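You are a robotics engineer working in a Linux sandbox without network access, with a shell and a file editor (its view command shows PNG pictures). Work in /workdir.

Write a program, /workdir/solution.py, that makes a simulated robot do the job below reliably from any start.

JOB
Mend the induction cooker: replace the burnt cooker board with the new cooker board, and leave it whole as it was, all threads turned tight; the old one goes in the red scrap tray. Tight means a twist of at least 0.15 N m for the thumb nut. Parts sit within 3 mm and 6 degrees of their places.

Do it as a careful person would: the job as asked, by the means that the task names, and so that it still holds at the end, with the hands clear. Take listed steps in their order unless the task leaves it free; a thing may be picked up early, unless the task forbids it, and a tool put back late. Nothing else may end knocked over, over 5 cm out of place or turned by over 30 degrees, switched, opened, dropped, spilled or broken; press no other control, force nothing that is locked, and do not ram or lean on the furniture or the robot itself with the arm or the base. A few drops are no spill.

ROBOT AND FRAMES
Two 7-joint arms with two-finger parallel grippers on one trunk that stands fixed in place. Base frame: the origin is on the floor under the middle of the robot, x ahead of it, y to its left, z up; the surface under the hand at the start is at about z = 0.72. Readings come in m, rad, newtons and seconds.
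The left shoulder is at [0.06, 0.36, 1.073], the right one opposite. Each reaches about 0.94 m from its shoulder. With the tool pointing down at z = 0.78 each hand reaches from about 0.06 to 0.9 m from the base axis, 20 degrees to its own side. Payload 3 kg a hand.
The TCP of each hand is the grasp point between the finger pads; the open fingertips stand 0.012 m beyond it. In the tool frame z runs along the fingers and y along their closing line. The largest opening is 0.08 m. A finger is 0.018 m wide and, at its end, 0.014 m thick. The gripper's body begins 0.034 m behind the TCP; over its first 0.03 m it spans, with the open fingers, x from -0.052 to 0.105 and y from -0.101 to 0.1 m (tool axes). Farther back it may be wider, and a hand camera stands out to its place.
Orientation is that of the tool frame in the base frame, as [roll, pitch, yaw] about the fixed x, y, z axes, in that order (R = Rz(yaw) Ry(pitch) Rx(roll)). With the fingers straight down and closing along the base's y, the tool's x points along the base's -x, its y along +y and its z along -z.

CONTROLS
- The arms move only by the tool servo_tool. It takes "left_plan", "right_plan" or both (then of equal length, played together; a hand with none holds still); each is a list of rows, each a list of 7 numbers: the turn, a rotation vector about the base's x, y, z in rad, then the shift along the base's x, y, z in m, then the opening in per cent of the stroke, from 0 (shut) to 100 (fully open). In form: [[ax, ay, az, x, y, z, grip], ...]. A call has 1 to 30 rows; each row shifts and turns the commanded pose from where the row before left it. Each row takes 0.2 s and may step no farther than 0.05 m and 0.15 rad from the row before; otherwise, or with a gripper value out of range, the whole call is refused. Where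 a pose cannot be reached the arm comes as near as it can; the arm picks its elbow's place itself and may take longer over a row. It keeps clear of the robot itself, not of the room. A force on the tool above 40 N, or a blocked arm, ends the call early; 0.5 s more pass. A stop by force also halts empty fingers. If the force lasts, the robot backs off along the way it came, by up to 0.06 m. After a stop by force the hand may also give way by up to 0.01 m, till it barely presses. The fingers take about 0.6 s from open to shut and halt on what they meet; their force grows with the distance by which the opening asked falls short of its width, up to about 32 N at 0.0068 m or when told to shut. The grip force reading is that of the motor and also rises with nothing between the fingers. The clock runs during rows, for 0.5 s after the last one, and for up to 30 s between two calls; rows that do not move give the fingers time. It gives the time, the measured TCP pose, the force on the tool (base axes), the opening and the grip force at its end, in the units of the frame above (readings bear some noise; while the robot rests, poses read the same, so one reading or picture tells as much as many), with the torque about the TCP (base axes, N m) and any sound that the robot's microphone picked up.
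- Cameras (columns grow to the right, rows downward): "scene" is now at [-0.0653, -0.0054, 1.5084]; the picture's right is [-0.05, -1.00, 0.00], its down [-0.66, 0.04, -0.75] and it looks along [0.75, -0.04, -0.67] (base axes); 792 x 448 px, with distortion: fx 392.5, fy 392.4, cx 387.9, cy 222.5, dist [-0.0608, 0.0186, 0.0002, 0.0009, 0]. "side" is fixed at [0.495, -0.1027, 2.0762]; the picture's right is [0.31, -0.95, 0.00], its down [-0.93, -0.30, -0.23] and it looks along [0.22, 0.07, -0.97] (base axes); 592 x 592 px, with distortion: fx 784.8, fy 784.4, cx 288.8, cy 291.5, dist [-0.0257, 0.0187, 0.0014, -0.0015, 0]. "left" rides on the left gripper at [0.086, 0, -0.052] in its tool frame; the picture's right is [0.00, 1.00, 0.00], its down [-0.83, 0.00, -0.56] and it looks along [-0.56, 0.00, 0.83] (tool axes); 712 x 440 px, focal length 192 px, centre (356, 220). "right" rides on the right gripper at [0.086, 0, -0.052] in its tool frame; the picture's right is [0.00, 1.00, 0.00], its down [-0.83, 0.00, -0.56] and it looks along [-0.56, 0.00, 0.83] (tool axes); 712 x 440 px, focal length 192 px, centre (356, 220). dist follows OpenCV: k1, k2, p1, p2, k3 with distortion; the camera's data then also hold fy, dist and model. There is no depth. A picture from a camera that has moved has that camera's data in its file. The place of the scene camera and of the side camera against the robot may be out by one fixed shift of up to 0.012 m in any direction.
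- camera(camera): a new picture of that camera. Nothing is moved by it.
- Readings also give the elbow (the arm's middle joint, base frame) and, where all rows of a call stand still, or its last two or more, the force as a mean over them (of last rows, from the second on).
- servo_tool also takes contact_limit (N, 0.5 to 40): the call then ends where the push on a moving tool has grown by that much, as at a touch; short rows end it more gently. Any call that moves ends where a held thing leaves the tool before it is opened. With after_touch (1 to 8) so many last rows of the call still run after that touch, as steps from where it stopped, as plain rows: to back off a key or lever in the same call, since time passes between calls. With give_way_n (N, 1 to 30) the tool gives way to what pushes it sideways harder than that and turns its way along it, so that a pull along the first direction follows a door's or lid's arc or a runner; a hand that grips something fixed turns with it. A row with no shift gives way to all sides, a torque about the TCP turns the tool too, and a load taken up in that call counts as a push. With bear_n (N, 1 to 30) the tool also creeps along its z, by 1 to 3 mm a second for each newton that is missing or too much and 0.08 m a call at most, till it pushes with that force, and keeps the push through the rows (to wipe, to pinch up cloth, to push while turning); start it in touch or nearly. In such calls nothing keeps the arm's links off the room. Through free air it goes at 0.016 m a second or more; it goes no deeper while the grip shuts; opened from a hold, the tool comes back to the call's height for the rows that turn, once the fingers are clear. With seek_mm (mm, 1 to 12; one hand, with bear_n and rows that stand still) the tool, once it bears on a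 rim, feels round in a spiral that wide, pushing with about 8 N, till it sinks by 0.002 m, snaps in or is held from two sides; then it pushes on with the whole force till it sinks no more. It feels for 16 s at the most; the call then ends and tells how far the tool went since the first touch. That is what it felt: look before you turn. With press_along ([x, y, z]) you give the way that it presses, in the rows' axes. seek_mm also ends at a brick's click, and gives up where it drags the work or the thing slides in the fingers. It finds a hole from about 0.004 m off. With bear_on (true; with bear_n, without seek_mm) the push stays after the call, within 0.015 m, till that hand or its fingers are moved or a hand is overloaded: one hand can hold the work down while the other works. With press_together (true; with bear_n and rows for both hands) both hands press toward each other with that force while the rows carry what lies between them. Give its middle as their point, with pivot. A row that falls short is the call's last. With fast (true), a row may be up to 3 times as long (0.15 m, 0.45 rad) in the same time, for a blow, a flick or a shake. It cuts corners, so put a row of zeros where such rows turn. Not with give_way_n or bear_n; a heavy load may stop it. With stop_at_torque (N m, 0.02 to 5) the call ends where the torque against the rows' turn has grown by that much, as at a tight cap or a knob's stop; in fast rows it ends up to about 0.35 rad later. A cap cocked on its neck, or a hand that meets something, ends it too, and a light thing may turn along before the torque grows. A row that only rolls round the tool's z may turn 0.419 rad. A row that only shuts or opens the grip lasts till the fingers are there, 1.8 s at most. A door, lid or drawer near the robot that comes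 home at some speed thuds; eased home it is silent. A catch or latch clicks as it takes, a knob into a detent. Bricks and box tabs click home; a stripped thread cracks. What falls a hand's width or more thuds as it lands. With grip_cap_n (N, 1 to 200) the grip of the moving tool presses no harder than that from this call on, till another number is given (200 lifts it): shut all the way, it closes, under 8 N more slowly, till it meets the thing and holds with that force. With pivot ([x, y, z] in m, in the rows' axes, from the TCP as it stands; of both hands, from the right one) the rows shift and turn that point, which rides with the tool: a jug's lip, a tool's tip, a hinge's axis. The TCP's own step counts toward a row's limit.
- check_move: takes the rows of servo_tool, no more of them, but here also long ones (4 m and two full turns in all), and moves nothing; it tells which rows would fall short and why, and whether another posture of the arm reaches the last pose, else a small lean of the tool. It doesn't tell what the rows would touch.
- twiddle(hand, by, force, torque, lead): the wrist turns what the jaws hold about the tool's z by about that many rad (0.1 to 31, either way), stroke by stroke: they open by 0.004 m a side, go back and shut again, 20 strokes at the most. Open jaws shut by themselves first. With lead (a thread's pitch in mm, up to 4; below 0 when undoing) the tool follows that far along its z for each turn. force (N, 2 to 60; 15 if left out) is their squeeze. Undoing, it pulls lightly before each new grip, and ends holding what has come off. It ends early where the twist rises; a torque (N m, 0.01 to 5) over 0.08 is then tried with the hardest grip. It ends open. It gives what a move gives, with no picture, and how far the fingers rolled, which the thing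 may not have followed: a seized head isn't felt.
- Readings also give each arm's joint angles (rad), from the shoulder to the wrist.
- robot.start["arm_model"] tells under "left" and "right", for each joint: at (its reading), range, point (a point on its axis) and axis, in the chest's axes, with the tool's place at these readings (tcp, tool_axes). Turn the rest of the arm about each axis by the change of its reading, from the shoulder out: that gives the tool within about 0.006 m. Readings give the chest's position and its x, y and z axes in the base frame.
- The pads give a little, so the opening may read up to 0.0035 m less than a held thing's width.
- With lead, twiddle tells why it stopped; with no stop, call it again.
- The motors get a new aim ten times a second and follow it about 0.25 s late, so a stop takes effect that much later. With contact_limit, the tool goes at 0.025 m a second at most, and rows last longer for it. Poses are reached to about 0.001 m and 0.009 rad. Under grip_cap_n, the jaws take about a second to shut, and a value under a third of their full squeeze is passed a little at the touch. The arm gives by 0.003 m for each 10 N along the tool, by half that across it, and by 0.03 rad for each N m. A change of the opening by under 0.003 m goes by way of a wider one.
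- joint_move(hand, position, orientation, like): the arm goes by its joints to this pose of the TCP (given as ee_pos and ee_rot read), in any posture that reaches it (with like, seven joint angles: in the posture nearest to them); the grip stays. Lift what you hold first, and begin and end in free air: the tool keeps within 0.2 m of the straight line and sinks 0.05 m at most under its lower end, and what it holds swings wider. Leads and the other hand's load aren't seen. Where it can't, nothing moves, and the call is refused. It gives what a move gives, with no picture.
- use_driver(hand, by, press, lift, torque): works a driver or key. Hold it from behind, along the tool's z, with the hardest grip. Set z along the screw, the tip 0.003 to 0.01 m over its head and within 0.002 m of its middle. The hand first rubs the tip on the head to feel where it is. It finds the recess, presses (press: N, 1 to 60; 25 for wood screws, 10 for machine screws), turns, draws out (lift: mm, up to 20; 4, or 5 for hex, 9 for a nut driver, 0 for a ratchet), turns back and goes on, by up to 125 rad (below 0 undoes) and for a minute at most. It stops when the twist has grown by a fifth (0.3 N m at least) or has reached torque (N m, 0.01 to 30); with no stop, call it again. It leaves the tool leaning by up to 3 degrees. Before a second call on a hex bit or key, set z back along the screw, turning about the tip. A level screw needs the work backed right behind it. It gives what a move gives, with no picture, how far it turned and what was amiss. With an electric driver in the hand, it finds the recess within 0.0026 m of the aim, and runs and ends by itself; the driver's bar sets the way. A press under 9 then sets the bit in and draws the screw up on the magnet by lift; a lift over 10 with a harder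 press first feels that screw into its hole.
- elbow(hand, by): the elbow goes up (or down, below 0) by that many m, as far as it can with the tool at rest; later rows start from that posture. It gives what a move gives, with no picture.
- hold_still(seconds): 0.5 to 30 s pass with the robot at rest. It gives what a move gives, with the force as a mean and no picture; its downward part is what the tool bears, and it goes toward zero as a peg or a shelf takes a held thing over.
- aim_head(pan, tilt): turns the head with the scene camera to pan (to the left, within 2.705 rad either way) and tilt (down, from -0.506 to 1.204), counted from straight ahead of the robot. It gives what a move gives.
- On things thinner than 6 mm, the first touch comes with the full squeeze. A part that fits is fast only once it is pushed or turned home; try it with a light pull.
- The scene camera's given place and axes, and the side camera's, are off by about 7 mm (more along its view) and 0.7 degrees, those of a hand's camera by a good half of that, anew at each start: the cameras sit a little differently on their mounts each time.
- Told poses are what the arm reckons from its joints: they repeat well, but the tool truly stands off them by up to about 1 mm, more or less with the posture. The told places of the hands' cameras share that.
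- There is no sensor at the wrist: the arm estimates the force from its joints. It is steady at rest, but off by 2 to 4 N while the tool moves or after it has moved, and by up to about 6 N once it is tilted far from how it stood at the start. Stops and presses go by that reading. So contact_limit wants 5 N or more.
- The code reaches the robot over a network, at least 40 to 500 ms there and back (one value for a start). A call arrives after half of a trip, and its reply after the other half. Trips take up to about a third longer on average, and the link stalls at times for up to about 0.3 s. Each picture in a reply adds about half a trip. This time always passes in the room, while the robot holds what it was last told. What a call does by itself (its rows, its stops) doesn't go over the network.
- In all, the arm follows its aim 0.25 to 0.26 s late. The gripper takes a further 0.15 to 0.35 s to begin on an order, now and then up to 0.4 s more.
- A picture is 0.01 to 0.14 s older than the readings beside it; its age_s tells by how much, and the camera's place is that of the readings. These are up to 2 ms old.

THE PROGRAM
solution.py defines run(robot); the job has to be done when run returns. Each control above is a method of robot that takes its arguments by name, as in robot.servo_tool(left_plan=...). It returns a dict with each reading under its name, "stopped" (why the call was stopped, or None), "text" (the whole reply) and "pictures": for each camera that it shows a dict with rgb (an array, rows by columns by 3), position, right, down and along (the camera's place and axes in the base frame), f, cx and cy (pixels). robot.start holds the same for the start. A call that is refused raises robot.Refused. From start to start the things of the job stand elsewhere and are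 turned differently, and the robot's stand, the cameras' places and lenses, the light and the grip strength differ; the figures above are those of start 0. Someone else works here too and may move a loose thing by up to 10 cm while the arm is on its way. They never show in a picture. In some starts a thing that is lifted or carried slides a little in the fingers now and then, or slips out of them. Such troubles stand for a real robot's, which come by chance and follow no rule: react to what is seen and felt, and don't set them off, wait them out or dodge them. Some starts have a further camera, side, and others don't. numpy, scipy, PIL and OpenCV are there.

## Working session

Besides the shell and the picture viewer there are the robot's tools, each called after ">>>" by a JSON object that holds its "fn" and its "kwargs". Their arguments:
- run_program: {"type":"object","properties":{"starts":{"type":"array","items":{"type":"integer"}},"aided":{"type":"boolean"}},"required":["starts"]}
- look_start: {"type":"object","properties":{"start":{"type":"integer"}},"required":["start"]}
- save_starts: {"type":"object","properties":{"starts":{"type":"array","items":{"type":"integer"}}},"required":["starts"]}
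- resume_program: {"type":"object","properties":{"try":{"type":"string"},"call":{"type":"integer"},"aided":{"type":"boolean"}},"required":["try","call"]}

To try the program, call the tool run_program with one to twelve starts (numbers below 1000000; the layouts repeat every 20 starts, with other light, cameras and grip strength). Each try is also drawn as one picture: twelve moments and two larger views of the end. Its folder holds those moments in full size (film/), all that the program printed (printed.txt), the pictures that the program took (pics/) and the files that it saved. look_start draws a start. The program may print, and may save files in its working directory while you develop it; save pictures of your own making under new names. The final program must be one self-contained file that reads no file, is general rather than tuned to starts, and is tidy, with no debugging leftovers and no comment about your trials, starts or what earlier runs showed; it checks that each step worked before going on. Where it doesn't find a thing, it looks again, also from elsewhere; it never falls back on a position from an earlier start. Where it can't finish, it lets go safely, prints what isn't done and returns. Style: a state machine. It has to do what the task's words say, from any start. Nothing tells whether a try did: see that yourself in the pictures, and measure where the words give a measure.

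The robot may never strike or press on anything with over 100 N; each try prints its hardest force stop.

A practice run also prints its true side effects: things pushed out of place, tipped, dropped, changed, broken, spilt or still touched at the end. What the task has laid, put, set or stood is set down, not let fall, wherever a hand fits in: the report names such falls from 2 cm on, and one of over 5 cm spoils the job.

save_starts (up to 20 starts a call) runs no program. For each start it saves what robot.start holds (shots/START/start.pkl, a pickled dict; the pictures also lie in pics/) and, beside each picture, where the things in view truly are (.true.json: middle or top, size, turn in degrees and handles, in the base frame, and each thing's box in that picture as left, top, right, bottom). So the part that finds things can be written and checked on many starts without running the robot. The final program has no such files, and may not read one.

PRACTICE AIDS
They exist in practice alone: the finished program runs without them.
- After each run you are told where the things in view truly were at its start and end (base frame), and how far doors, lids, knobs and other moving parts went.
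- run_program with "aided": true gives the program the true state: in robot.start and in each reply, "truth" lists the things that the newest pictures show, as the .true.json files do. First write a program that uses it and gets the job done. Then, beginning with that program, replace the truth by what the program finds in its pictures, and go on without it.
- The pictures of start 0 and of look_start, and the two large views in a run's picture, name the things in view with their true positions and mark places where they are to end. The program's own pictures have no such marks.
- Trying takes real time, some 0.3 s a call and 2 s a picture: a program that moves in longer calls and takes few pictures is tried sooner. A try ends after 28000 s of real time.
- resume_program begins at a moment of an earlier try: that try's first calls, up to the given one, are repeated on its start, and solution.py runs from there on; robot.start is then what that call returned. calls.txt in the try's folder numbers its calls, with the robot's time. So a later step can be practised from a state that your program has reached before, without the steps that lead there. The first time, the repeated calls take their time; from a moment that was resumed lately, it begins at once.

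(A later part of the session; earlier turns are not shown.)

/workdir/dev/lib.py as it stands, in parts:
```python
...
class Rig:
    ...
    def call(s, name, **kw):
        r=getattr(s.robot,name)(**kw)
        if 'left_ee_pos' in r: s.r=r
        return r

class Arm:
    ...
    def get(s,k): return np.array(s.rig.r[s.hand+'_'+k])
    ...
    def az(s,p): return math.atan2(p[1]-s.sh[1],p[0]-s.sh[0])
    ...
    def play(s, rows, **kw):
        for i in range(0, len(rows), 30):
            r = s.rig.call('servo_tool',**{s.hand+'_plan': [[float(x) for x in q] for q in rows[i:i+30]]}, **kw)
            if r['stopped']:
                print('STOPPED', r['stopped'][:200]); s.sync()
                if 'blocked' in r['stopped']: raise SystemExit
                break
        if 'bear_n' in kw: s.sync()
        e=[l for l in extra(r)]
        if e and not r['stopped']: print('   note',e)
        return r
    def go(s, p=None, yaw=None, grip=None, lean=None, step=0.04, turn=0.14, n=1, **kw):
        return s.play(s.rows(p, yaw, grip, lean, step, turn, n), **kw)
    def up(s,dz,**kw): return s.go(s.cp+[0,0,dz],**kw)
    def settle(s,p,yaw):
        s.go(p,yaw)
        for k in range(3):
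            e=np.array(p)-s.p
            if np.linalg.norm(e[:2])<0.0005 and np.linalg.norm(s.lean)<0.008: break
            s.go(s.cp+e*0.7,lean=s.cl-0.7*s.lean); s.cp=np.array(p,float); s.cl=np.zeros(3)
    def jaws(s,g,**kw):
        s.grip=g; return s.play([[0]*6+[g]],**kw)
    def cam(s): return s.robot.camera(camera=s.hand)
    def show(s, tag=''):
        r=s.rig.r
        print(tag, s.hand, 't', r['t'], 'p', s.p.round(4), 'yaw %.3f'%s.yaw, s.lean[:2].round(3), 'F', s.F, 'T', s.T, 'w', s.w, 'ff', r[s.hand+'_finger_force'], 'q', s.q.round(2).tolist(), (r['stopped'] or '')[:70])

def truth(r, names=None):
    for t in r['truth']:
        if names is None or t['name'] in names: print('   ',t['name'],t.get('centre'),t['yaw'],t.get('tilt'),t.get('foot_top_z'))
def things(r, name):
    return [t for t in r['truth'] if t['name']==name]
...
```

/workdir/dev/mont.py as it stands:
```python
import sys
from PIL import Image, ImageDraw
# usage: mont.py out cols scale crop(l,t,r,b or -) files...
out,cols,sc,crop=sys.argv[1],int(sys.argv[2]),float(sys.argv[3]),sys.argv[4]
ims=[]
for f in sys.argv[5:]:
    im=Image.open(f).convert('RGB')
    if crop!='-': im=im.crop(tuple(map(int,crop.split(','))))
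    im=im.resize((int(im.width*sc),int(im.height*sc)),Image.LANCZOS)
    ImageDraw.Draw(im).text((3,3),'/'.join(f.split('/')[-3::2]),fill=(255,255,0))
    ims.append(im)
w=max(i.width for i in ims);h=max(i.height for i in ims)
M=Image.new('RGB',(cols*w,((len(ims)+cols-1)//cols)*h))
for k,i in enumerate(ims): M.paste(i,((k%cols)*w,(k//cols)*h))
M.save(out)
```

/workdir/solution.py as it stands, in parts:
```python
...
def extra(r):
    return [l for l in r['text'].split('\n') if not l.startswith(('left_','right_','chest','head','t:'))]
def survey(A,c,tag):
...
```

```bash
cd /workdir; cut -c1-190 runs/007_start0/printed.txt | grep -v "^    " | head -60; tail -2 runs/007_start0/calls.txt
```

```text
   note ["left joints allow a turn about the tool's z of: [3.665, -2.094]"]
   note ["right joints allow a turn about the tool's z of: [3.491, -3.142]"]
   note ["right joints allow a turn about the tool's z of: [3.491, -3.142]"]
   note ["right joints allow a turn about the tool's z of: [3.491, -3.142]"]
   note ["right joints allow a turn about the tool's z of: [3.491, -3.142]"]
   note ["right joints allow a turn about the tool's z of: [3.665, -3.316]"]
   note ["right joints allow a turn about the tool's z of: [3.665, -3.316]"]
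   note ["right joints allow a turn about the tool's z of: [3.665, -3.316]"]
   note ["right joints allow a turn about the tool's z of: [3.665, -3.316]"]
[[0.731, -0.071, 0.772], [0.586, 0.009, 0.772], [0.732, 0.086, 0.772]]
   note ["right joints allow a turn about the tool's z of: [0.873, -5.411]"]
   note ["right joints allow a turn about the tool's z of: [0.873, -5.411]"]
   note ["right joints allow a turn about the tool's z of: [0.873, -5.411]"]
   note ["right joints allow a turn about the tool's z of: [4.887, -1.396]"]
   note ["right joints allow a turn about the tool's z of: [0.873, -5.411]"]
   note ["right joints allow a turn about the tool's z of: [4.887, -1.396]"]
   note ["right joints allow a turn about the tool's z of: [0.873, -5.411]"]
   note ["right joints allow a turn about the tool's z of: [4.887, -1.396]"]
   note ["right joints allow a turn about the tool's z of: [0.873, -5.411]"]
   note ["right joints allow a turn about the tool's z of: [4.887, -1.396]"]
   note ["right joints allow a turn about the tool's z of: [0.873, -5.411]"]
   note ["right joints allow a turn about the tool's z of: [4.887, -1.396]"]
   note ["right joints allow a turn about the tool's z of: [0.873, -5.411]"]
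   note ["right joints allow a turn about the tool's z of: [4.887, -1.396]"]
   note ["right joints allow a turn about the tool's z of: [0.873, -5.411]"]
   note ["right joints allow a turn about the tool's z of: [4.887, -1.396]"]
   note ["right joints allow a turn about the tool's z of: [0.873, -5.411]"]
   note ["right joints allow a turn about the tool's z of: [4.887, -1.396]"]
pull 7 0.0004 right t 78.3 p [ 0.7304 -0.0715  0.7845] yaw 3.010 [-0.004 -0.004] F [ 0.6  0.1 -4.1] T [-0.13  0.1   0.13] w 0.0215 ff 31.7 q [0.01, 1.04, 0.54, 1.35, -0.6, 0.91, -2.31] 
   note ["right joints allow a turn about the tool's z of: [0.873, -5.411]"]
   note ["right joints allow a turn about the tool's z of: [4.887, -1.396]"]
pull 8 0.0004 right t 85.9 p [ 0.7302 -0.0717  0.7849] yaw 3.015 [-0.004 -0.003] F [ 0.7 -1.9 -3.6] T [-0.17  0.08  0.01] w 0.021 ff 31.9 q [0.01, 1.04, 0.53, 1.35, -0.6, 0.91, -2.31] 
   note ["right joints allow a turn about the tool's z of: [0.873, -5.411]"]
   note ["right joints allow a turn about the tool's z of: [4.887, -1.396]"]
pull 9 0.0028 right t 93.3 p [ 0.7295 -0.071   0.7879] yaw 3.011 [ 0.002 -0.   ] F [ 0.8  1.8 -0.4] T [-0.27  0.16 -0.07] w 0.021 ff 31.9 q [0.0, 1.04, 0.55, 1.35, -0.6, 0.92, -2.31] 
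   note ["right joints allow a turn about the tool's z of: [4.887, -1.396]"]
lifted right t 95.5 p [ 0.7303 -0.0711  0.7997] yaw 3.009 [ 0.002 -0.   ] F [ 0.  -0.1 -0.9] T [-0.07  0.04 -0.13] w 0.021 ff 31.4 q [-0.0, 1.02, 0.56, 1.36, -0.59, 0.93, -2.31] 
   note ["right joints allow a turn about the tool's z of: [4.887, -1.396]"]
   note ["right joints allow a turn about the tool's z of: [2.618, -4.538]"]
   note ["right joints allow a turn about the tool's z of: [2.618, -4.712]"]
STOPPED stopped in row 11 (right hand): the force on the tool changed by as much as was asked; the commanded pose now lies on the row's line, as far along as the tool got
set right t 106.4 p [ 0.558  -0.2406  0.735 ] yaw 0.006 [-0.004  0.002] F [-1.  -0.4  0.7] T [0.03 0.02 0.02] w 0.021 ff 32.0 q [0.2, 0.59, 0.02, 2.29, -0.06, 0.27, 0.28] stopped in row 11 (
   note ["right joints allow a turn about the tool's z of: [2.618, -4.712]"]
   note ["right joints allow a turn about the tool's z of: [2.618, -4.712]"]
   note ["right joints allow a turn about the tool's z of: [2.618, -4.538]"]
   note ["right joints allow a turn about the tool's z of: [1.222, -5.585]"]
   note ["right joints allow a turn about the tool's z of: [1.222, -5.585]"]
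   note ["right joints allow a turn about the tool's z of: [1.222, -5.585]"]
   note ["right joints allow a turn about the tool's z of: [5.236, -1.571]"]
   note ["right joints allow a turn about the tool's z of: [1.222, -5.585]"]
   note ["right joints allow a turn about the tool's z of: [5.236, -1.571]"]
   note ["right joints allow a turn about the tool's z of: [1.222, -5.585]"]
   note ["right joints allow a turn about the tool's z of: [5.236, -1.571]"]
   note ["right joints allow a turn about the tool's z of: [1.222, -5.585]"]
   note ["right joints allow a turn about the tool's z of: [5.236, -1.571]"]
   note ["right joints allow a turn about the tool's z of: [1.222, -5.585]"]
   note ["right joints allow a turn about the tool's z of: [5.236, -1.571]"]
   note ["right joints allow a turn about the tool's z of: [1.222, -5.585]"]
   note ["right joints allow a turn about the tool's z of: [5.236, -1.571]"]
   note ["right joints allow a turn about the tool's z of: [1.222, -5.585]"]
210 418.3 s servo_tool
211 418.5 s camera
```

```bash
cd /workdir; grep -v "note \[" runs/007_start0/printed.txt | grep -v "^STOPPED" | cut -c1-175 | sed -n '18,75p'; sed -i "s/if not l.startswith(('left_','right_','chest','head','t:'))/if not l.startswith(('left','right','chest','head','t:'))/" dev/lib.py
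```

```text
    thumb nut [0.559, -0.24, 0.727] -138.0 0 [0.72, 0.734]
    thumb nut [0.732, 0.086, 0.772] -91.0 0 [0.764, 0.779]
    thumb nut [0.587, 0.009, 0.792] -91.0 0 [0.785, 0.8]
set right t 203.6 p [ 0.5615 -0.3104  0.7345] yaw -0.007 [ 0.003 -0.002] F [0.4 1.  1. ] T [-0.14  0.07  0.06] w 0.0215 ff 32.5 q [-0.04, 0.58, 0.1, 2.31, -0.21, 0.25, 0.26] s
    thumb nut [0.559, -0.24, 0.727] -138.0 0 [0.72, 0.734]
    thumb nut [0.732, 0.086, 0.772] -91.0 0 [0.764, 0.779]
    thumb nut [0.561, -0.31, 0.727] 85.0 0 [0.72, 0.734]
pull 7 0.0002 left t 275.9 p [0.7317 0.0872 0.7829] yaw 1.014 [ 0.001 -0.002] F [ 1.4  0.8 -5. ] T [ 0.06 -0.02 -0.24] w 0.0215 ff 31.4 q [0.48, 0.93, -0.12, 1.4, 0.13, 0.81, 
pull 8 0.0002 left t 283.2 p [0.7315 0.0874 0.7836] yaw 1.016 [ 0.003 -0.003] F [ 6.1  0.9 -5.6] T [ 0.05  0.   -0.2 ] w 0.0213 ff 32.4 q [0.48, 0.93, -0.12, 1.41, 0.13, 0.81,
pull 9 0.0026 left t 290.5 p [0.7315 0.0865 0.7864] yaw 1.016 [-0.    -0.004] F [-0.2 -0.9 -1.3] T [ 0.05 -0.03 -0.24] w 0.021 ff 31.9 q [0.48, 0.92, -0.12, 1.41, 0.13, 0.81, 
lifted left t 292.6 p [0.7317 0.0865 0.7986] yaw 1.016 [-0.    -0.004] F [-0.3 -0.1 -2.8] T [ 0.02 -0.25 -0.31] w 0.021 ff 31.8 q [0.48, 0.9, -0.12, 1.42, 0.12, 0.83, 1.34] 
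    thumb nut [0.559, -0.24, 0.727] -138.0 0 [0.72, 0.734]
    thumb nut [0.731, 0.086, 0.792] 24.0 0 [0.785, 0.799]
    thumb nut [0.561, -0.31, 0.727] 85.0 0 [0.72, 0.734]
set left t 302.9 p [0.5607 0.4773 0.7326] yaw 0.107 [0.002 0.   ] F [ 0.6  0.3 -0.7] T [-0.08 -0.01 -0.21] w 0.0 ff 23.4 q [-0.21, 0.6, -0.01, 2.28, 0.02, 0.27, -0.14] stopped
    thumb nut [0.559, -0.24, 0.727] -138.0 0 [0.72, 0.734]
    thumb nut [0.644, 0.286, 0.727] -6.0 0 [0.72, 0.734]
    thumb nut [0.561, -0.31, 0.727] 85.0 0 [0.72, 0.734]
    new cooker board [0.811, -0.274, 0.744] -146.0 0 [0.73, 0.758]
    heating coil [0.68, 0.009, 0.769] -90.0 0 [0.758, 0.779]
    thumb nut [0.559, -0.24, 0.727] -138.0 0 [0.72, 0.734]
    thumb nut [0.644, 0.286, 0.727] -6.0 0 [0.72, 0.734]
    thumb nut [0.561, -0.31, 0.727] 85.0 0 [0.72, 0.734]
    burnt cooker board [0.738, 0.008, 0.744] -91.0 0 [0.73, 0.758]
    scrap None -92.0 None None
    opened induction cooker [0.667, 0.009, 0.745] -90.0 0 [0.72, 0.771]
    spare board pad [0.838, -0.24, 0.725] -125.0 0 [0.72, 0.73]
    red scrap tray [0.836, 0.288, 0.731] -92.0 0 [0.72, 0.742]
coil grip left t 326.6 p [0.6793 0.0092 0.7794] yaw -0.002 [-0.002  0.002] F [-1.  -1.3  1.4] T [ 0.25 -0.34 -0.21] w 0.0255 ff 31.6 q [0.45, 0.9, 0.08, 1.48, -0.08, 0.77, 0.5
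coil up left t 329.1 p [0.6793 0.0089 0.7942] yaw -0.002 [-0.004  0.   ] F [-1.3 -0.8 -6.6] T [ 0.08 -0.12 -0.28] w 0.0255 ff 32.4 q [0.45, 0.87, 0.08, 1.49, -0.08, 0.78, 0.56
    heating coil [0.68, 0.009, 0.783] -90.0 0 [0.773, 0.794]
set left t 336.1 p [0.6013 0.2894 0.7514] yaw -0.002 [-0.004  0.   ] F [ 2.2  0.9 -2.8] T [-0.08  0.04 -0.03] w 0.0255 ff 32.2 q [0.09, 0.6, 0.03, 2.19, -0.04, 0.36, 0.16] sto
    heating coil [0.601, 0.289, 0.741] -91.0 6 [0.718, 0.763]
    new cooker board [0.811, -0.274, 0.744] -146.0 0 [0.73, 0.758]
    heating coil [0.601, 0.289, 0.741] -91.0 6 [0.718, 0.763]
    thumb nut [0.559, -0.24, 0.727] -138.0 0 [0.72, 0.734]
    thumb nut [0.645, 0.286, 0.728] -6.0 6 [0.719, 0.737]
    thumb nut [0.561, -0.31, 0.727] 85.0 0 [0.72, 0.734]
    burnt cooker board [0.738, 0.008, 0.744] -91.0 0 [0.73, 0.758]
    scrap None -92.0 None None
    opened induction cooker [0.667, 0.009, 0.745] -90.0 0 [0.72, 0.771]
    spare board pad [0.838, -0.24, 0.725] -125.0 0 [0.72, 0.73]
    red scrap tray [0.836, 0.288, 0.731] -92.0 0 [0.72, 0.742]
 left t 359.6 p [0.7383 0.0077 0.7498] yaw -1.590 [-0.    -0.002] F [ 0.4  0.1 -0.1] T [ 0.04 -0.08 -0.19] w 0.0555 ff 0.0 q [0.28, 1.18, 0.32, 1.07, -0.37, 0.94, -0.96] 
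board grip left t 361.7 p [0.7382 0.0076 0.7498] yaw -1.590 [-0.    -0.002] F [ 1.2 -0.1 -0.4] T [ 0.12  0.02 -0.36] w 0.0398 ff 31.8 q [0.28, 1.18, 0.32, 1.07, -0.37, 0.94, -
board up left t 364.2 p [0.7381 0.008  0.7645] yaw -1.590 [-0.    -0.002] F [ 0.   1.3 -2.6] T [-0.16 -0.13 -0.52] w 0.0398 ff 32.0 q [0.28, 1.15, 0.32, 1.1, -0.37, 0.95, -0.9
    burnt cooker board [0.738, 0.009, 0.759] -90.0 0 [0.745, 0.773]
set left t 373.1 p [0.8307 0.2874 0.7437] yaw -1.601 [-0.    -0.002] F [-1.7  0.9  0.7] T [-0.12 -0.27 -0.21] w 0.0398 ff 32.1 q [-0.06, 1.24, 0.28, 0.96, -0.32, 0.97, -1.39] 
    burnt cooker board [0.831, 0.288, 0.738] -91.0 0 [0.724, 0.752]
    new cooker board [0.811, -0.274, 0.744] -146.0 0 [0.73, 0.758]
    heating coil [0.601, 0.289, 0.741] -91.0 6 [0.718, 0.763]
    thumb nut [0.559, -0.24, 0.727] -138.0 0 [0.72, 0.734]
    thumb nut [0.645, 0.286, 0.728] -6.0 6 [0.719, 0.737]
    thumb nut [0.561, -0.31, 0.727] 85.0 0 [0.72, 0.734]
    burnt cooker board [0.831, 0.288, 0.738] -91.0 0 [0.724, 0.752]
    scrap None -92.0 None None
    opened induction cooker [0.668, 0.009, 0.745] -90.0 0 [0.72, 0.771]
    spare board pad [0.838, -0.24, 0.725] -125.0 0 [0.72, 0.73]
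```

```bash
cd /workdir; grep -v "^    " runs/007_start0/printed.txt | sed "s/\"[a-z]* joints allow[^\"]*\"//" | grep -v "note \[\]" | grep -n -B1 -A1 -E "note|STOPPED" | cut -c1-260 | grep -E "note|STOPPED" | head -20; sed -n '140,175p' runs/007_start0/calls.txt | tr '\n' ';'; ls runs/007_start0/pics/*.png | xargs -n1 basename | tr '\n' ' '
```

```text
6:STOPPED stopped in row 11 (right hand): the force on the tool changed by as much as was asked; the commanded pose now lies on the row's line, as far along as the tool got
13:STOPPED stopped in row 11 (right hand): the force on the tool changed by as much as was asked; the commanded pose now lies on the row's line, as far along as the tool got
19:STOPPED stopped in row 11 (left hand): the held thing left the tool; the commanded pose is now the measured one
20:STOPPED stopped in row 17 (left hand): the force on the tool changed by as much as was asked; the commanded pose now lies on the row's line, as far along as the tool got
24:STOPPED stopped in row 3 (left hand): the force on the tool changed by as much as was asked; the commanded pose now lies on the row's line, as far along as the tool got
29:STOPPED stopped in row 13 (left hand): the force on the tool changed by as much as was asked; the commanded pose now lies on the row's line, as far along as the tool got
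140 325.2 s servo_tool;141 325.4 s camera;142 326.6 s servo_tool;143 326.8 s camera;144 329.1 s servo_tool;145 329.4 s camera;146 330.4 s servo_tool;147 330.6 s camera;148 333.0 s servo_tool;149 334.5 s servo_tool;150 334.7 s camera;151 336.1 s servo_tool;152 337.3 s servo_tool;153 337.5 s camera;154 338.5 s servo_tool;155 338.7 s camera;156 339.6 s servo_tool;157 339.8 s camera;158 342.2 s servo_tool;159 342.3 s camera;160 345.1 s servo_tool;161 345.3 s camera;162 349.5 s servo_tool;163 349.7 s camera;164 352.0 s servo_tool;165 352.2 s camera;166 355.4 s servo_tool;167 355.6 s camera;168 356.7 s servo_tool;169 356.9 s camera;170 359.6 s servo_tool;171 359.8 s camera;172 361.7 s servo_tool;173 361.9 s camera;174 364.2 s servo_tool;175 364.4 s camera;000_left.png 000_right.png 000_scene.png 000_side.png 012_right.png 016_right.png 018_right.png 048_right.png 050_right.png 055_right.png 059_right.png 061_right.png 063_right.png 067_right.png 069_right.png 099_right.png 101_right.png 106_right.png 109_right.png 111_right.png 113_right.png 120_left.png 122_left.png 147_left.png 149_left.png 154_left.png 157_left.png 159_left.png 161_left.png 163_left.png 165_left.png 168_left.png 170_left.png 172_left.png 174_left.png 176_left.png 178_left.png 180_left.png 183_left.png 187_left.png 189_left.png 191_left.png 193_left.png 195_left.png 197_left.png 199_left.png 202_left.png 204_left.png 206_left.png 208_left.png 210_left.png 212_left.png 215_left.png 219_left.png 221_left.png 223_left.png 225_left.png 227_left.png 229_left.png 234_right.png 236_right.png 238_right.png 240_right.png 242_right.png 244_right.png 246_right.png 249_right.png 
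```

```bash
cd /workdir; P=runs/007_start0/pics; python3 dev/mont.py dev/a.png 2 1.8 110,10,610,380 $P/183_left.png $P/193_left.png $P/208_left.png $P/242_right.png
```

```text
(no output)
```

View /workdir/dev/a.png

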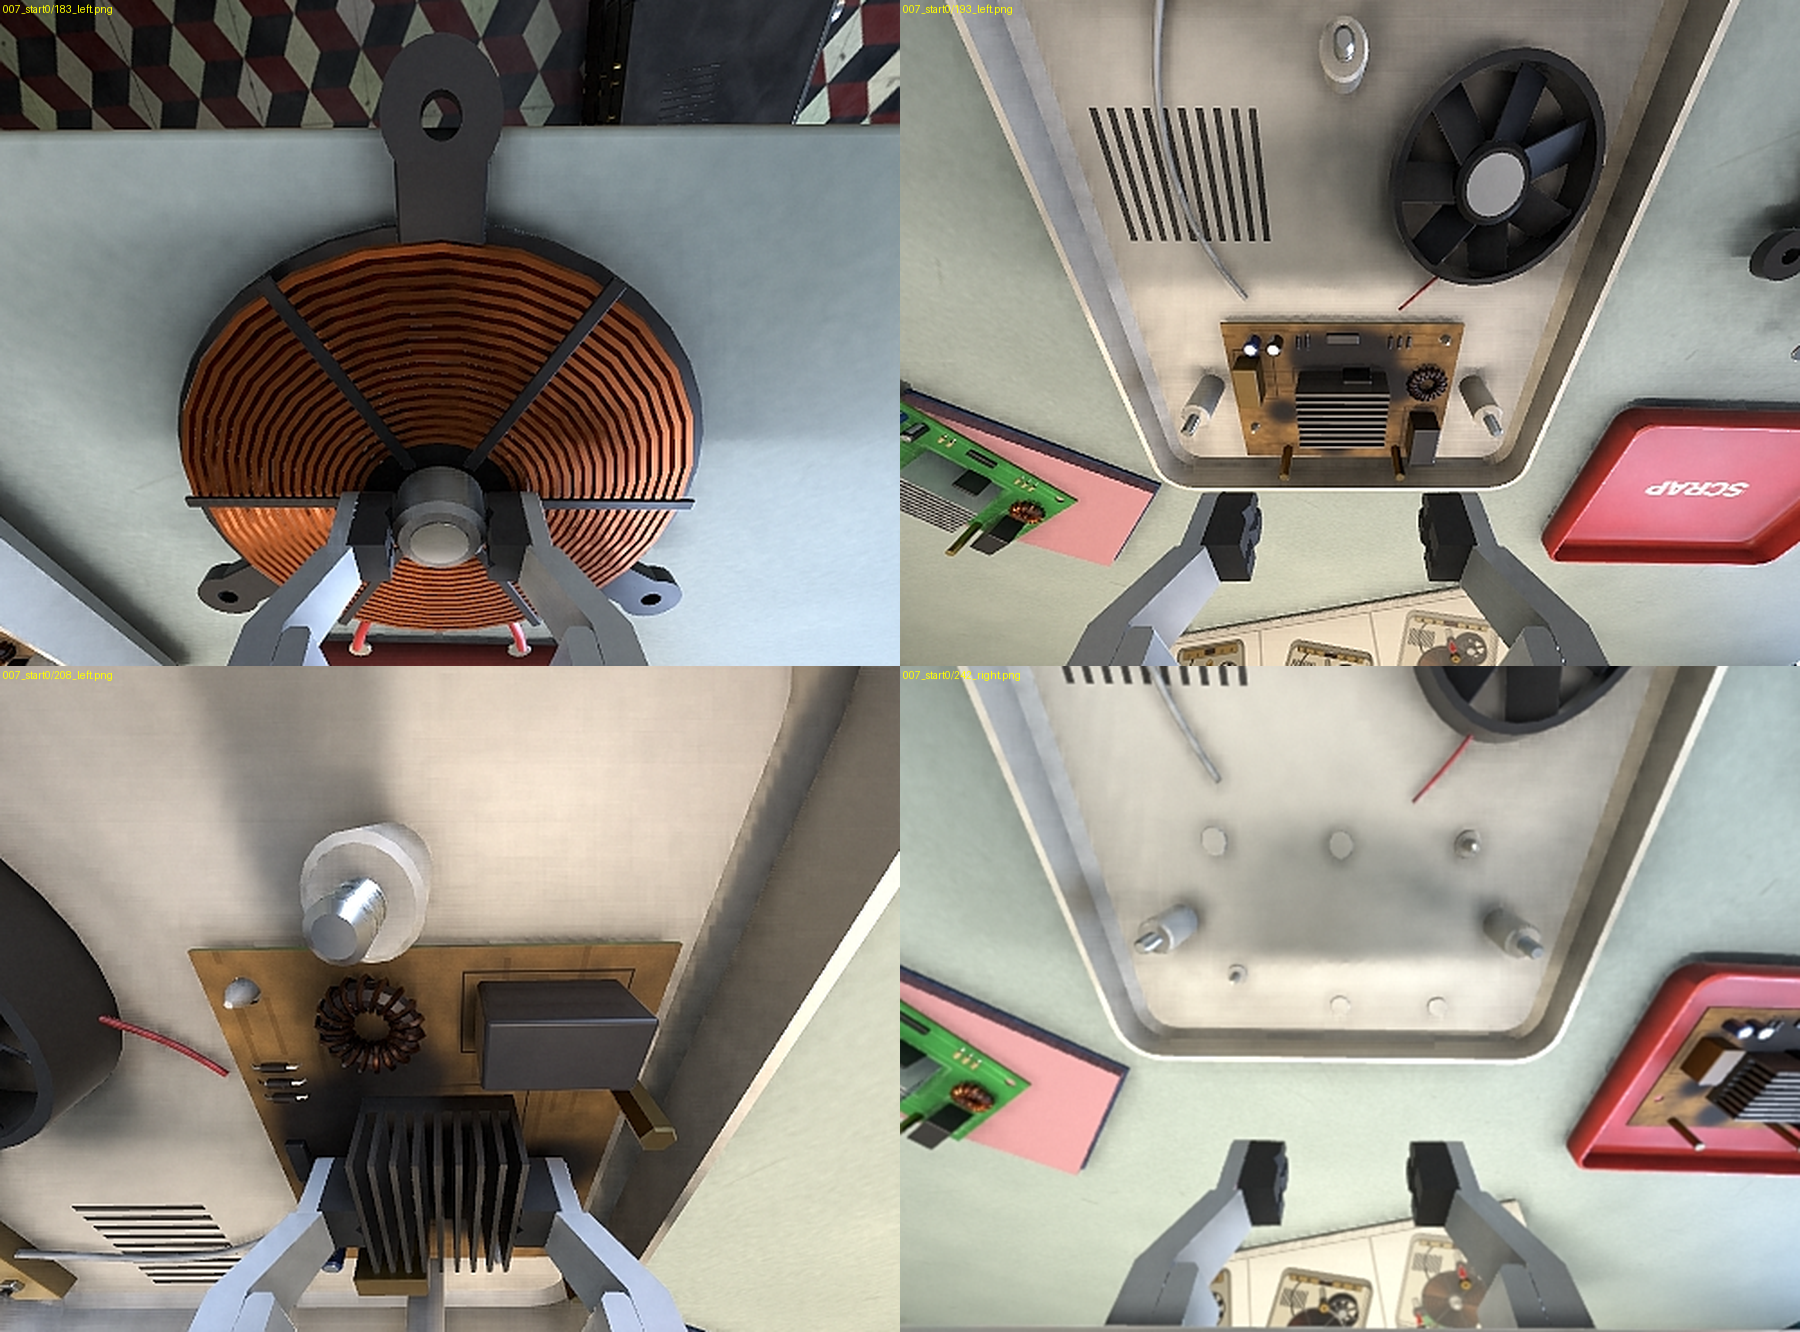

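```bash
cd /workdir; cat > dev/e7.py <<'EOF'
def run(robot):
    rig=Rig(robot); rig.call('hold_still',seconds=0.5); L = Arm(rig,'left'); A = Arm(rig,'right')
    HL=[0.5,0.38,0.95]; HR=[0.5,-0.38,0.95]
    A.go([0.811,-0.274,0.83],math.radians(34),grip=72); A.cam(); A.go([0.811,-0.274,0.775]); A.cam()
    A.settle([0.811,-0.274,0.775],math.radians(34)); A.go([0.811,-0.274,0.750],step=0.002,contact_limit=8); A.cam(); A.jaws(0); A.show('grip'); A.cam()
    A.up(0.06); truth(A.cam(),['new cooker board'])
    seat=[0.7382,0.0083]; yaw=math.radians(89.5)
    A.go(seat+[0.81],yaw); A.cam(); A.go(seat+[0.765],step=0.01); A.settle(seat+[0.765],yaw); A.show('over seat'); truth(A.cam(),['new cooker board'])
    A.go(seat+[0.744],step=0.0007,contact_limit=6); A.show('seated'); truth(A.cam(),['new cooker board'])
    A.jaws(70); A.cam(); A.up(0.03); A.cam(); A.up(0.05); truth(A.cam(),['new cooker board','opened induction cooker']); A.go(HR,0)
    L.go([0.599,0.289,0.80],0,grip=55); L.cam(); L.go([0.599,0.289,0.77]); L.cam(); L.go([0.599,0.289,0.751],step=0.002,contact_limit=8); L.jaws(0); L.show('coil grip'); truth(L.cam(),['heating coil'])
    L.up(0.06); L.show('coil up'); truth(L.cam(),['heating coil'])
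EOF
cat dev/lib.py dev/e7.py > solution.py
```

```text
(no output)
```

>>> {"fn": "resume_program", "kwargs": {"try": "007_start0", "call": 211, "aided": true}}

```text
start 0: the program ran to its end; ended at 460 s after 35 calls; force stops 0; side effects: ic base was pushed out of place; ic coil is still touched; picture: runs/008_start0/film.png
truly, at the start (base frame, m): new cooker board middle [0.811, -0.274, 0.744], turned -146.0 degrees; heating coil middle [0.757, 0.01, 0.769], turned -90.0 degrees; thumb nut middle [0.808, -0.069, 0.772], turned -90.0 degrees; thumb nut middle [0.808, 0.089, 0.772], turned -90.0 degrees; thumb nut middle [0.663, 0.01, 0.772], turned -90.0 degrees; burnt cooker board middle [0.815, 0.01, 0.744], turned -90.0 degrees; scrap top [0.836, 0.288, 0.724], turned -92.0 degrees; spare board pad middle [0.838, -0.24, 0.725], turned -125.0 degrees; opened induction cooker middle [0.745, 0.01, 0.745], turned -90.0 degrees; red scrap tray middle [0.836, 0.288, 0.731], turned -92.0 degrees
truly, at the end (base frame, m): new cooker board middle [0.738, 0.008, 0.744], turned -90.0 degrees; heating coil middle [0.601, 0.289, 0.8], turned -91.0 degrees; thumb nut middle [0.559, -0.24, 0.727], turned -138.0 degrees; thumb nut middle [0.646, 0.286, 0.727], turned -6.0 degrees; thumb nut middle [0.561, -0.31, 0.727], turned 85.0 degrees; burnt cooker board middle [0.831, 0.288, 0.738], turned -91.0 degrees; scrap top [0.836, 0.288, 0.724], turned -92.0 degrees; red scrap tray middle [0.836, 0.288, 0.731], turned -92.0 degrees; opened induction cooker middle [0.668, 0.009, 0.745], turned -90.0 degrees; spare board pad middle [0.838, -0.24, 0.725], turned -125.0 degrees
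grip right t 430.1 p [ 0.811  -0.274   0.7504] yaw 0.594 [-0.001 -0.001] F [-0.2  0.5  1.4] T [-0.19  0.05  0.05] w 0.0398 ff 32.3 q [-0.07, 1.14, 0.28, 1.14, -0.33, 0.9, -0.33] 
    new cooker board [0.811, -0.274, 0.804] -146.0 0 [0.79, 0.818]
over seat right t 436.9 p [0.7385 0.0082 0.7651] yaw 1.569 [-0.003 -0.002] F [-1.8  0.2 -0.5] T [ 0.   -0.11  0.01] w 0.0398 ff 31.7 q [0.24, 1.22, 0.45, 1.01, -0.51, 1.02, -0.87] 
    new cooker board [0.739, 0.008, 0.759] -90.0 0 [0.744, 0.773]
STOPPED stopped in row 23 (right hand): the force on the tool changed by as much as was asked; the commanded pose now lies on the row's line, as far along as the tool got
seated right t 442.4 p [0.7378 0.0083 0.7506] yaw 1.566 [-0.002 -0.002] F [-0.8  1.   0.9] T [-0.06  0.11 -0.02] w 0.0398 ff 32.1 q [0.24, 1.24, 0.45, 0.99, -0.51, 1.0, -0.87] stopped in row 23 (right hand): the force on the tool changed by as mu
    new cooker board [0.738, 0.008, 0.744] -90.0 0 [0.73, 0.758]
    new cooker board [0.738, 0.008, 0.744] -90.0 0 [0.73, 0.758]
    opened induction cooker [0.668, 0.009, 0.745] -90.0 0 [0.72, 0.771]
coil grip left t 458.3 p [0.598  0.2893 0.7516] yaw 0.004 [0.002 0.   ] F [ 0.2  0.7 -1. ] T [-0.12  0.05 -0.21] w 0.0255 ff 32.0 q [0.16, 0.59, -0.02, 2.2, 0.03, 0.36, 0.12] 
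    heating coil [0.601, 0.289, 0.741] -91.0 6 [0.718, 0.763]
coil up left t 459.6 p [0.5978 0.2892 0.8102] yaw 0.004 [0.004 0.002] F [ 0.2  1.1 -6.5] T [ 0.03  0.03 -0.27] w 0.0255 ff 31.9 q [0.16, 0.44, -0.03, 2.24, 0.02, 0.47, 0.12] 
    heating coil [0.601, 0.289, 0.799] -91.0 6 [0.777, 0.822]
```

```bash
ls /workdir/runs
```

```text
002_start0
003_start0
004_start0
005_start0
006_start1
006_start12
006_start18
006_start7
007_start0
008_start0
```

```bash
cd /workdir; cp dev/e7.py dev/e8.py; sed -i 's/A.cam(); //g; s/; A.cam()$//; s/L.cam(); //g' dev/e8.py; cat >> dev/e8.py <<'EOF'
    L.go(L.cp,0.012,lean=[0,math.radians(6),0]); r=L.cam(); truth(r,['heating coil']); k=things(r,'heating coil')[0]['centre']
    d=np.array([0.680,0.009,0])-np.array([k[0],k[1],0]); ln=L.cl.copy()
    L.go(L.cp+d,lean=ln); r=L.cam(); truth(r,['heating coil']); k=things(r,'heating coil')[0]['centre']
    L.go(L.cp+[0.680-k[0],0.009-k[1],0.785-k[2]],lean=ln,step=0.01); L.show('over'); truth(L.cam(),['heating coil'])
    L.up(-0.02,lean=ln,step=0.0007,contact_limit=6); L.show('coil seated'); truth(L.cam(),['heating coil','opened induction cooker'])
    L.jaws(60); L.up(0.05); truth(L.cam(),['heating coil','opened induction cooker']); L.go(HL,0)
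    for H,src,dst,off in [(A,[0.559,-0.24],[0.7305,-0.0705],0.0),(A,[0.561,-0.31],[0.586,0.0093],0.0018)]:
        H.go(src+[0.80],0,grip=45); H.cam(); H.go(src+[0.755]); H.cam(); H.go(src+[0.7355],step=0.003); H.jaws(0); H.show('nut grip'); H.cam()
        H.up(0.07); mid=H.az(dst)-H.side*0.6; dst=[dst[0],dst[1]+off]
        H.go(dst+[0.805],mid+2.0); H.settle(dst+[0.797],mid+2.0); truth(H.cam(),['thumb nut'])
        H.up(-0.02,step=0.0006,contact_limit=5); H.show('on stud'); truth(H.cam(),['thumb nut'])
        for k in range(13):
            H.grip=0
            rows=[[0]*6+[0]]+H.rows(yaw=mid-2.0,turn=0.41 if k<8 else 0.15)
            r=H.play(rows,stop_at_torque=0.35,**({'bear_n':4} if k==0 else {})); H.show('stroke %d'%k)
            if k<2 or k>7: truth(H.cam(),['thumb nut'])
            if r['stopped']: break
            H.play(H.rows(grip=36)+H.rows(H.cp-[0,0,0.00064],yaw=mid+2.0,turn=0.41))
        rig.call('hold_still',seconds=0.5); H.show('rest')
        for k in range(3):
            H.go(yaw=H.cy-0.05,turn=0.02); H.show('more'); truth(H.cam(),['thumb nut'])
        H.jaws(40); H.show('open'); H.up(0.03); truth(H.cam(),['thumb nut','opened induction cooker']); H.go(yaw=0)
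EOF
python3 - <<'EOF'
s=open('/workdir/dev/lib.py').read()
s=s.replace("""    for t in r['truth']:
        if names is None or t['name'] in names: print('   ',t['name'],t.get('centre'),t['yaw'],t.get('tilt'),t.get('foot_top_z'))""",
"""    print('   ',' | '.join('%s %s %s %s'%(t['name'][-6:],t.get('centre'),t['yaw'],t.get('tilt')) for t in r['truth'] if names is None or t['name'] in names))""")
s=s.replace("print('STOPPED', r['stopped'][:200])","print('STOPPED', r['stopped'].split(';')[0][:200])")
s=s.replace(", 'q', s.q.round(2).tolist(), (r['stopped'] or '')[:70])",")")
open('/workdir/dev/lib.py','w').write(s)
EOF
cat dev/lib.py dev/e8.py > solution.py; python3 -c "import ast;ast.parse(open('/workdir/solution.py').read())"
```

```text
(no output)
```

>>> {"fn": "resume_program", "kwargs": {"try": "007_start0", "call": 211, "aided": true}}

```text
start 0: the program ran to its end; ended at 694 s after 138 calls; force stops 0; side effects: ic base was pushed out of place; picture: runs/009_start0/film.png
truly, at the start (base frame, m): new cooker board middle [0.811, -0.274, 0.744], turned -146.0 degrees; heating coil middle [0.757, 0.01, 0.769], turned -90.0 degrees; thumb nut middle [0.808, -0.069, 0.772], turned -90.0 degrees; thumb nut middle [0.808, 0.089, 0.772], turned -90.0 degrees; thumb nut middle [0.663, 0.01, 0.772], turned -90.0 degrees; burnt cooker board middle [0.815, 0.01, 0.744], turned -90.0 degrees; scrap top [0.836, 0.288, 0.724], turned -92.0 degrees; spare board pad middle [0.838, -0.24, 0.725], turned -125.0 degrees; opened induction cooker middle [0.745, 0.01, 0.745], turned -90.0 degrees; red scrap tray middle [0.836, 0.288, 0.731], turned -92.0 degrees
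truly, at the end (base frame, m): new cooker board middle [0.743, 0.032, 0.744], turned -99.0 degrees; heating coil middle [0.686, 0.042, 0.769], turned -99.0 degrees; thumb nut middle [0.724, -0.045, 0.774], turned -19.0 degrees; thumb nut middle [0.646, 0.286, 0.727], turned -6.0 degrees; thumb nut middle [0.592, 0.055, 0.772], turned -54.0 degrees; burnt cooker board middle [0.831, 0.288, 0.738], turned -91.0 degrees; scrap top [0.836, 0.288, 0.724], turned -92.0 degrees; opened induction cooker middle [0.673, 0.043, 0.745], turned -99.0 degrees; spare board pad middle [0.838, -0.24, 0.725], turned -125.0 degrees; red scrap tray middle [0.836, 0.288, 0.731], turned -92.0 degrees
 7 right t 625.8 p [0.5856 0.0108 0.7777] yaw -0.787 [ 0.005 -0.005] F [-0.2  2.3  1.2] T [-0.23  0.    0.03] w 0.021 ff 31.5
stroke 8 right t 635.8 p [0.5856 0.0115 0.7766] yaw -0.789 [ 0.004 -0.001] F [0.  0.3 0.9] T [-0.04  0.1   0.01] w 0.0 ff 24.2
    mb nut [0.725, -0.049, 0.774] -17.0 0 | mb nut [0.646, 0.286, 0.727] -6.0 0 | mb nut [0.591, 0.047, 0.772] 92.0 0
stroke 9 right t 646.3 p [0.5864 0.0115 0.776 ] yaw -0.789 [ 0.001 -0.001] F [-1.5 -0.5  1. ] T [-0.05  0.01  0.03] w 0.0 ff 24.5
    mb nut [0.723, -0.046, 0.774] -19.0 0 | mb nut [0.646, 0.286, 0.727] -6.0 0 | mb nut [0.591, 0.053, 0.772] -54.0 0
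stroke 10 right t 656.5 p [0.5856 0.0113 0.775 ] yaw -0.786 [ 0.001 -0.001] F [ 0.1 -0.7 -0.1] T [0.02 0.16 0.18] w 0.0 ff 24.8
    mb nut [0.724, -0.046, 0.774] -19.0 0 | mb nut [0.646, 0.286, 0.727] -6.0 0 | mb nut [0.591, 0.053, 0.772] -54.0 0
stroke 11 right t 666.7 p [0.5861 0.011  0.7739] yaw -0.791 [ 0.007 -0.003] F [ 0.2  1.1 -1.5] T [-0.11  0.1   0.12] w 0.0 ff 24.6
    mb nut [0.724, -0.045, 0.774] -19.0 0 | mb nut [0.646, 0.286, 0.727] -6.0 0 | mb nut [0.592, 0.054, 0.772] -54.0 0
stroke 12 right t 677.0 p [0.5861 0.0109 0.7724] yaw -0.791 [ 0.009 -0.003] F [0. 0. 0.] T [-0.1  0.1  0.1] w 0.0 ff 24.4
    mb nut [0.724, -0.045, 0.774] -19.0 0 | mb nut [0.646, 0.286, 0.727] -6.0 0 | mb nut [0.592, 0.055, 0.772] -54.0 0
rest right t 681.7 p [0.5862 0.0115 0.7722] yaw 3.212 [-0.003 -0.002] F [ 0.4 -1.2  0.9] T [-0.03  0.08  0.  ] w 0.029 ff 0.1
more right t 683.0 p [0.5862 0.0115 0.7719] yaw 3.161 [-0.004 -0.002] F [-0.6 -1.2  0.8] T [ 0.04 -0.07  0.03] w 0.029 ff 0.1
    mb nut [0.724, -0.045, 0.774] -19.0 0 | mb nut [0.646, 0.286, 0.727] -6.0 0 | mb nut [0.592, 0.055, 0.772] -54.0 0
more right t 684.6 p [0.5862 0.0112 0.7717] yaw 3.114 [-0.004  0.   ] F [-0.2 -1.4  0.5] T [0.09 0.05 0.01] w 0.029 ff 0.2
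    mb nut [0.724, -0.045, 0.774] -19.0 0 | mb nut [0.646, 0.286, 0.727] -6.0 0 | mb nut [0.592, 0.055, 0.772] -54.0 0
more right t 686.1 p [0.5863 0.011  0.7716] yaw 3.065 [-0.004  0.   ] F [-0.7 -0.6  1.5] T [-0.07  0.07 -0.03] w 0.029 ff 0.1
    mb nut [0.724, -0.045, 0.774] -19.0 0 | mb nut [0.646, 0.286, 0.727] -6.0 0 | mb nut [0.592, 0.055, 0.772] -54.0 0
open right t 687.8 p [0.5863 0.011  0.7716] yaw 3.065 [-0.004  0.   ] F [-0.7 -0.7  1.7] T [-0.07  0.05 -0.01] w 0.032 ff 0.1
    mb nut [0.724, -0.045, 0.774] -19.0 0 | mb nut [0.646, 0.286, 0.727] -6.0 0 | mb nut [0.592, 0.055, 0.772] -54.0 0 | cooker [0.673, 0.043, 0.745] -99.0 0
```

```bash
cd /workdir; cut -c1-170 runs/009_start0/printed.txt | sed -n '9,62p'
```

```text
coil grip left t 454.8 p [0.5977 0.2905 0.7515] yaw 0.002 [ 0.002 -0.003] F [-0.7  0.  -1.4] T [-0.13 -0.16 -0.32] w 0.0255 ff 31.9
    g coil [0.601, 0.291, 0.741] -91.0 6
coil up left t 456.9 p [0.5985 0.2893 0.8113] yaw 0.002 [ 0.002 -0.002] F [ 0.7  1.4 -5.9] T [-0.19  0.18 -0.18] w 0.0255 ff 31.5
    g coil [0.602, 0.29, 0.8] -91.0 6
    g coil [0.601, 0.29, 0.801] -90.0 1
    g coil [0.68, 0.01, 0.801] -90.0 1
over left t 463.4 p [0.6776 0.0076 0.7956] yaw 0.011 [-0.002  0.105] F [-0.1  0.3 -3.8] T [ 0.05 -0.13 -0.19] w 0.0255 ff 31.5
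    g coil [0.68, 0.008, 0.784] -90.0 1
STOPPED stopped in row 27 (left hand): the force on the tool changed by as much as was asked
coil seated left t 469.9 p [0.6774 0.0081 0.7798] yaw 0.010 [0.003 0.105] F [-0.4 -0.4 -2.8] T [-0.17 -0.15 -0.21] w 0.0255 ff 31.9
    g coil [0.68, 0.008, 0.769] -90.0 0 | cooker [0.668, 0.009, 0.745] -90.0 0
    g coil [0.68, 0.008, 0.769] -90.0 0 | cooker [0.668, 0.009, 0.745] -90.0 0
nut grip right t 482.7 p [ 0.5599 -0.2407  0.7345] yaw 0.004 [0.    0.002] F [-1.3  0.6  1. ] T [-0.19  0.01  0.04] w 0.021 ff 31.7
    mb nut [0.732, -0.071, 0.79] 33.0 0 | mb nut [0.646, 0.286, 0.727] -6.0 0 | mb nut [0.561, -0.31, 0.727] 85.0 0
STOPPED stopped in row 18 (right hand): the force on the tool changed by as much as was asked
on stud right t 497.4 p [ 0.7311 -0.0703  0.7869] yaw 3.006 [ 0.    -0.002] F [-0.6 -0.8 -0.5] T [-0.08 -0.04  0.08] w 0.0213 ff 32.2
    mb nut [0.73, -0.07, 0.779] 18.0 1 | mb nut [0.646, 0.286, 0.727] -6.0 0 | mb nut [0.561, -0.31, 0.727] 85.0 0
stroke 0 right t 501.5 p [ 0.7299 -0.0706  0.7845] yaw -0.990 [ 0.003 -0.   ] F [-6.  -3.4  4. ] T [-0.21 -0.01  0.07] w 0.0208 ff 32.3
    mb nut [0.73, -0.071, 0.777] 158.0 0 | mb nut [0.646, 0.286, 0.727] -6.0 0 | mb nut [0.561, -0.31, 0.727] 85.0 0
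stroke 1 right t 508.5 p [ 0.7296 -0.0695  0.7821] yaw -0.997 [ 0.    -0.004] F [-3.2 -0.5 -0.3] T [0.15 0.04 0.  ] w 0.0215 ff 32.0
    mb nut [0.73, -0.07, 0.776] -69.0 0 | mb nut [0.646, 0.286, 0.727] -6.0 0 | mb nut [0.561, -0.31, 0.727] 85.0 0
stroke 2 right t 515.2 p [ 0.7299 -0.0697  0.7813] yaw -0.995 [ 0.004 -0.002] F [-2.4 -0.2  1.6] T [-0.12  0.16 -0.06] w 0.0215 ff 31.7
stroke 3 right t 521.7 p [ 0.7297 -0.0697  0.7803] yaw -0.999 [-0.001 -0.001] F [-3.9  0.2  1.4] T [-0.08  0.18  0.1 ] w 0.021 ff 32.1
stroke 4 right t 528.5 p [ 0.7297 -0.0697  0.7794] yaw -0.997 [ 0.002 -0.003] F [-4.4 -1.3  1.1] T [-0.04  0.05 -0.01] w 0.0215 ff 31.9
stroke 5 right t 535.5 p [ 0.7298 -0.0698  0.7782] yaw -0.999 [ 0.003 -0.   ] F [-5.7 -0.9  0.5] T [-0.01  0.02  0.03] w 0.0213 ff 32.2
STOPPED stopped in row 7 (right hand): the torque grew by the amount asked
stroke 6 right t 541.6 p [ 0.7291 -0.0716  0.7776] yaw 1.221 [0.005 0.014] F [0.8 0.8 1.6] T [-0.13  0.09  0.08] w 0.0208 ff 32.5
rest right t 542.8 p [ 0.7291 -0.0716  0.7776] yaw 1.217 [0.004 0.011] F [0.1 1.9 2.2] T [-0.11  0.09  0.04] w 0.0208 ff 32.3
more right t 544.3 p [ 0.7286 -0.0719  0.7776] yaw 1.173 [-0.001  0.008] F [-0.1  1.1  0. ] T [0.04 0.25 0.09] w 0.0208 ff 31.6
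    mb nut [0.731, -0.069, 0.774] -5.0 0 | mb nut [0.646, 0.286, 0.727] -6.0 0 | mb nut [0.561, -0.31, 0.727] 85.0 0
more right t 546.0 p [ 0.7286 -0.0721  0.7776] yaw 1.123 [0.003 0.007] F [-4.3 -1.4  1.6] T [ 0.22  0.18 -0.12] w 0.0208 ff 32.4
    mb nut [0.73, -0.069, 0.774] -8.0 0 | mb nut [0.646, 0.286, 0.727] -6.0 0 | mb nut [0.561, -0.31, 0.727] 85.0 0
more right t 547.6 p [ 0.7284 -0.072   0.7776] yaw 1.074 [0.    0.006] F [-4.4 -0.5  0.1] T [0.21 0.18 0.06] w 0.0208 ff 32.0
    mb nut [0.73, -0.069, 0.774] -10.0 0 | mb nut [0.646, 0.286, 0.727] -6.0 0 | mb nut [0.561, -0.31, 0.727] 85.0 0
open right t 549.1 p [ 0.7292 -0.0719  0.778 ] yaw 1.074 [-0.001 -0.001] F [-1.5  0.6  0.7] T [-0.05 -0.16  0.02] w 0.0318 ff 0.0
    mb nut [0.73, -0.069, 0.774] -10.0 0 | mb nut [0.646, 0.286, 0.727] -6.0 0 | mb nut [0.561, -0.31, 0.727] 85.0 0 | cooker [0.667, 0.01, 0.745] -90.0 0
nut grip right t 560.1 p [ 0.561  -0.3108  0.7358] yaw -0.004 [-0.008  0.002] F [-0.5 -0.1  0.6] T [-0.08  0.06  0.02] w 0.0215 ff 31.8
    mb nut [0.73, -0.069, 0.774] -10.0 0 | mb nut [0.646, 0.286, 0.727] -6.0 0 | mb nut [0.586, 0.011, 0.789] -91.0 0
STOPPED stopped in row 20 (right hand): the force on the tool changed by as much as was asked
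on stud right t 573.6 p [0.5859 0.0111 0.7859] yaw 3.214 [ 0.002 -0.003] F [-1.8  0.2  1. ] T [-0.17 -0.04  0.04] w 0.0215 ff 31.7
    mb nut [0.73, -0.069, 0.774] -11.0 0 | mb nut [0.646, 0.286, 0.727] -6.0 0 | mb nut [0.586, 0.011, 0.778] -91.0 0
stroke 0 right t 577.5 p [0.5852 0.0111 0.785 ] yaw -0.795 [-0.007  0.002] F [-3.5  0.   1.4] T [-0.13  0.09 -0.01] w 0.0215 ff 31.7
    mb nut [0.73, -0.069, 0.774] -11.0 0 | mb nut [0.646, 0.286, 0.727] -6.0 0 | mb nut [0.586, 0.011, 0.777] 39.0 0
stroke 1 right t 584.0 p [0.5849 0.0112 0.7832] yaw -0.793 [ 0.005 -0.004] F [-3.3 -1.7  0.8] T [ 0.   -0.01  0.03] w 0.021 ff 32.1
    mb nut [0.73, -0.069, 0.774] -11.0 0 | mb nut [0.646, 0.286, 0.727] -6.0 0 | mb nut [0.586, 0.011, 0.776] 170.0 0
stroke 2 right t 590.8 p [0.5855 0.0111 0.7822] yaw -0.791 [ 0.003 -0.003] F [-3.9  0.2  0.2] T [-0.11  0.02  0.09] w 0.0215 ff 32.0
stroke 3 right t 597.6 p [0.585  0.0115 0.7807] yaw -0.793 [ 0.005 -0.005] F [-5.6 -0.9  0.4] T [ 0.14 -0.07  0.15] w 0.0213 ff 31.7
stroke 4 right t 604.6 p [0.5855 0.011  0.7799] yaw -0.789 [ 0.004 -0.001] F [-4.5  1.1  0.8] T [-0.14 -0.02  0.12] w 0.021 ff 32.3
stroke 5 right t 611.3 p [0.585  0.0115 0.7793] yaw -0.793 [ 0.005 -0.003] F [-4.1 -1.9  2. ] T [-0.05  0.1  -0.03] w 0.0215 ff 31.4
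stroke 6 right t 617.8 p [0.5848 0.0113 0.7782] yaw -0.789 [ 0.006 -0.003] F [-3.5  0.3  0.5] T [-0.04  0.07  0.  ] w 0.0213 ff 32.8
stroke 7 right t 625.8 p [0.5856 0.0108 0.7777] yaw -0.787 [ 0.005 -0.005] F [-0.2  2.3  1.2] T [-0.23  0.    0.03] w 0.021 ff 31.5
stroke 8 right t 635.8 p [0.5856 0.0115 0.7766] yaw -0.789 [ 0.004 -0.001] F [0.  0.3 0.9] T [-0.04  0.1   0.01] w 0.0 ff 24.2
    mb nut [0.725, -0.049, 0.774] -17.0 0 | mb nut [0.646, 0.286, 0.727] -6.0 0 | mb nut [0.591, 0.047, 0.772] 92.0 0
stroke 9 right t 646.3 p [0.5864 0.0115 0.776 ] yaw -0.789 [ 0.001 -0.001] F [-1.5 -0.5  1. ] T [-0.05  0.01  0.03] w 0.0 ff 24.5
```

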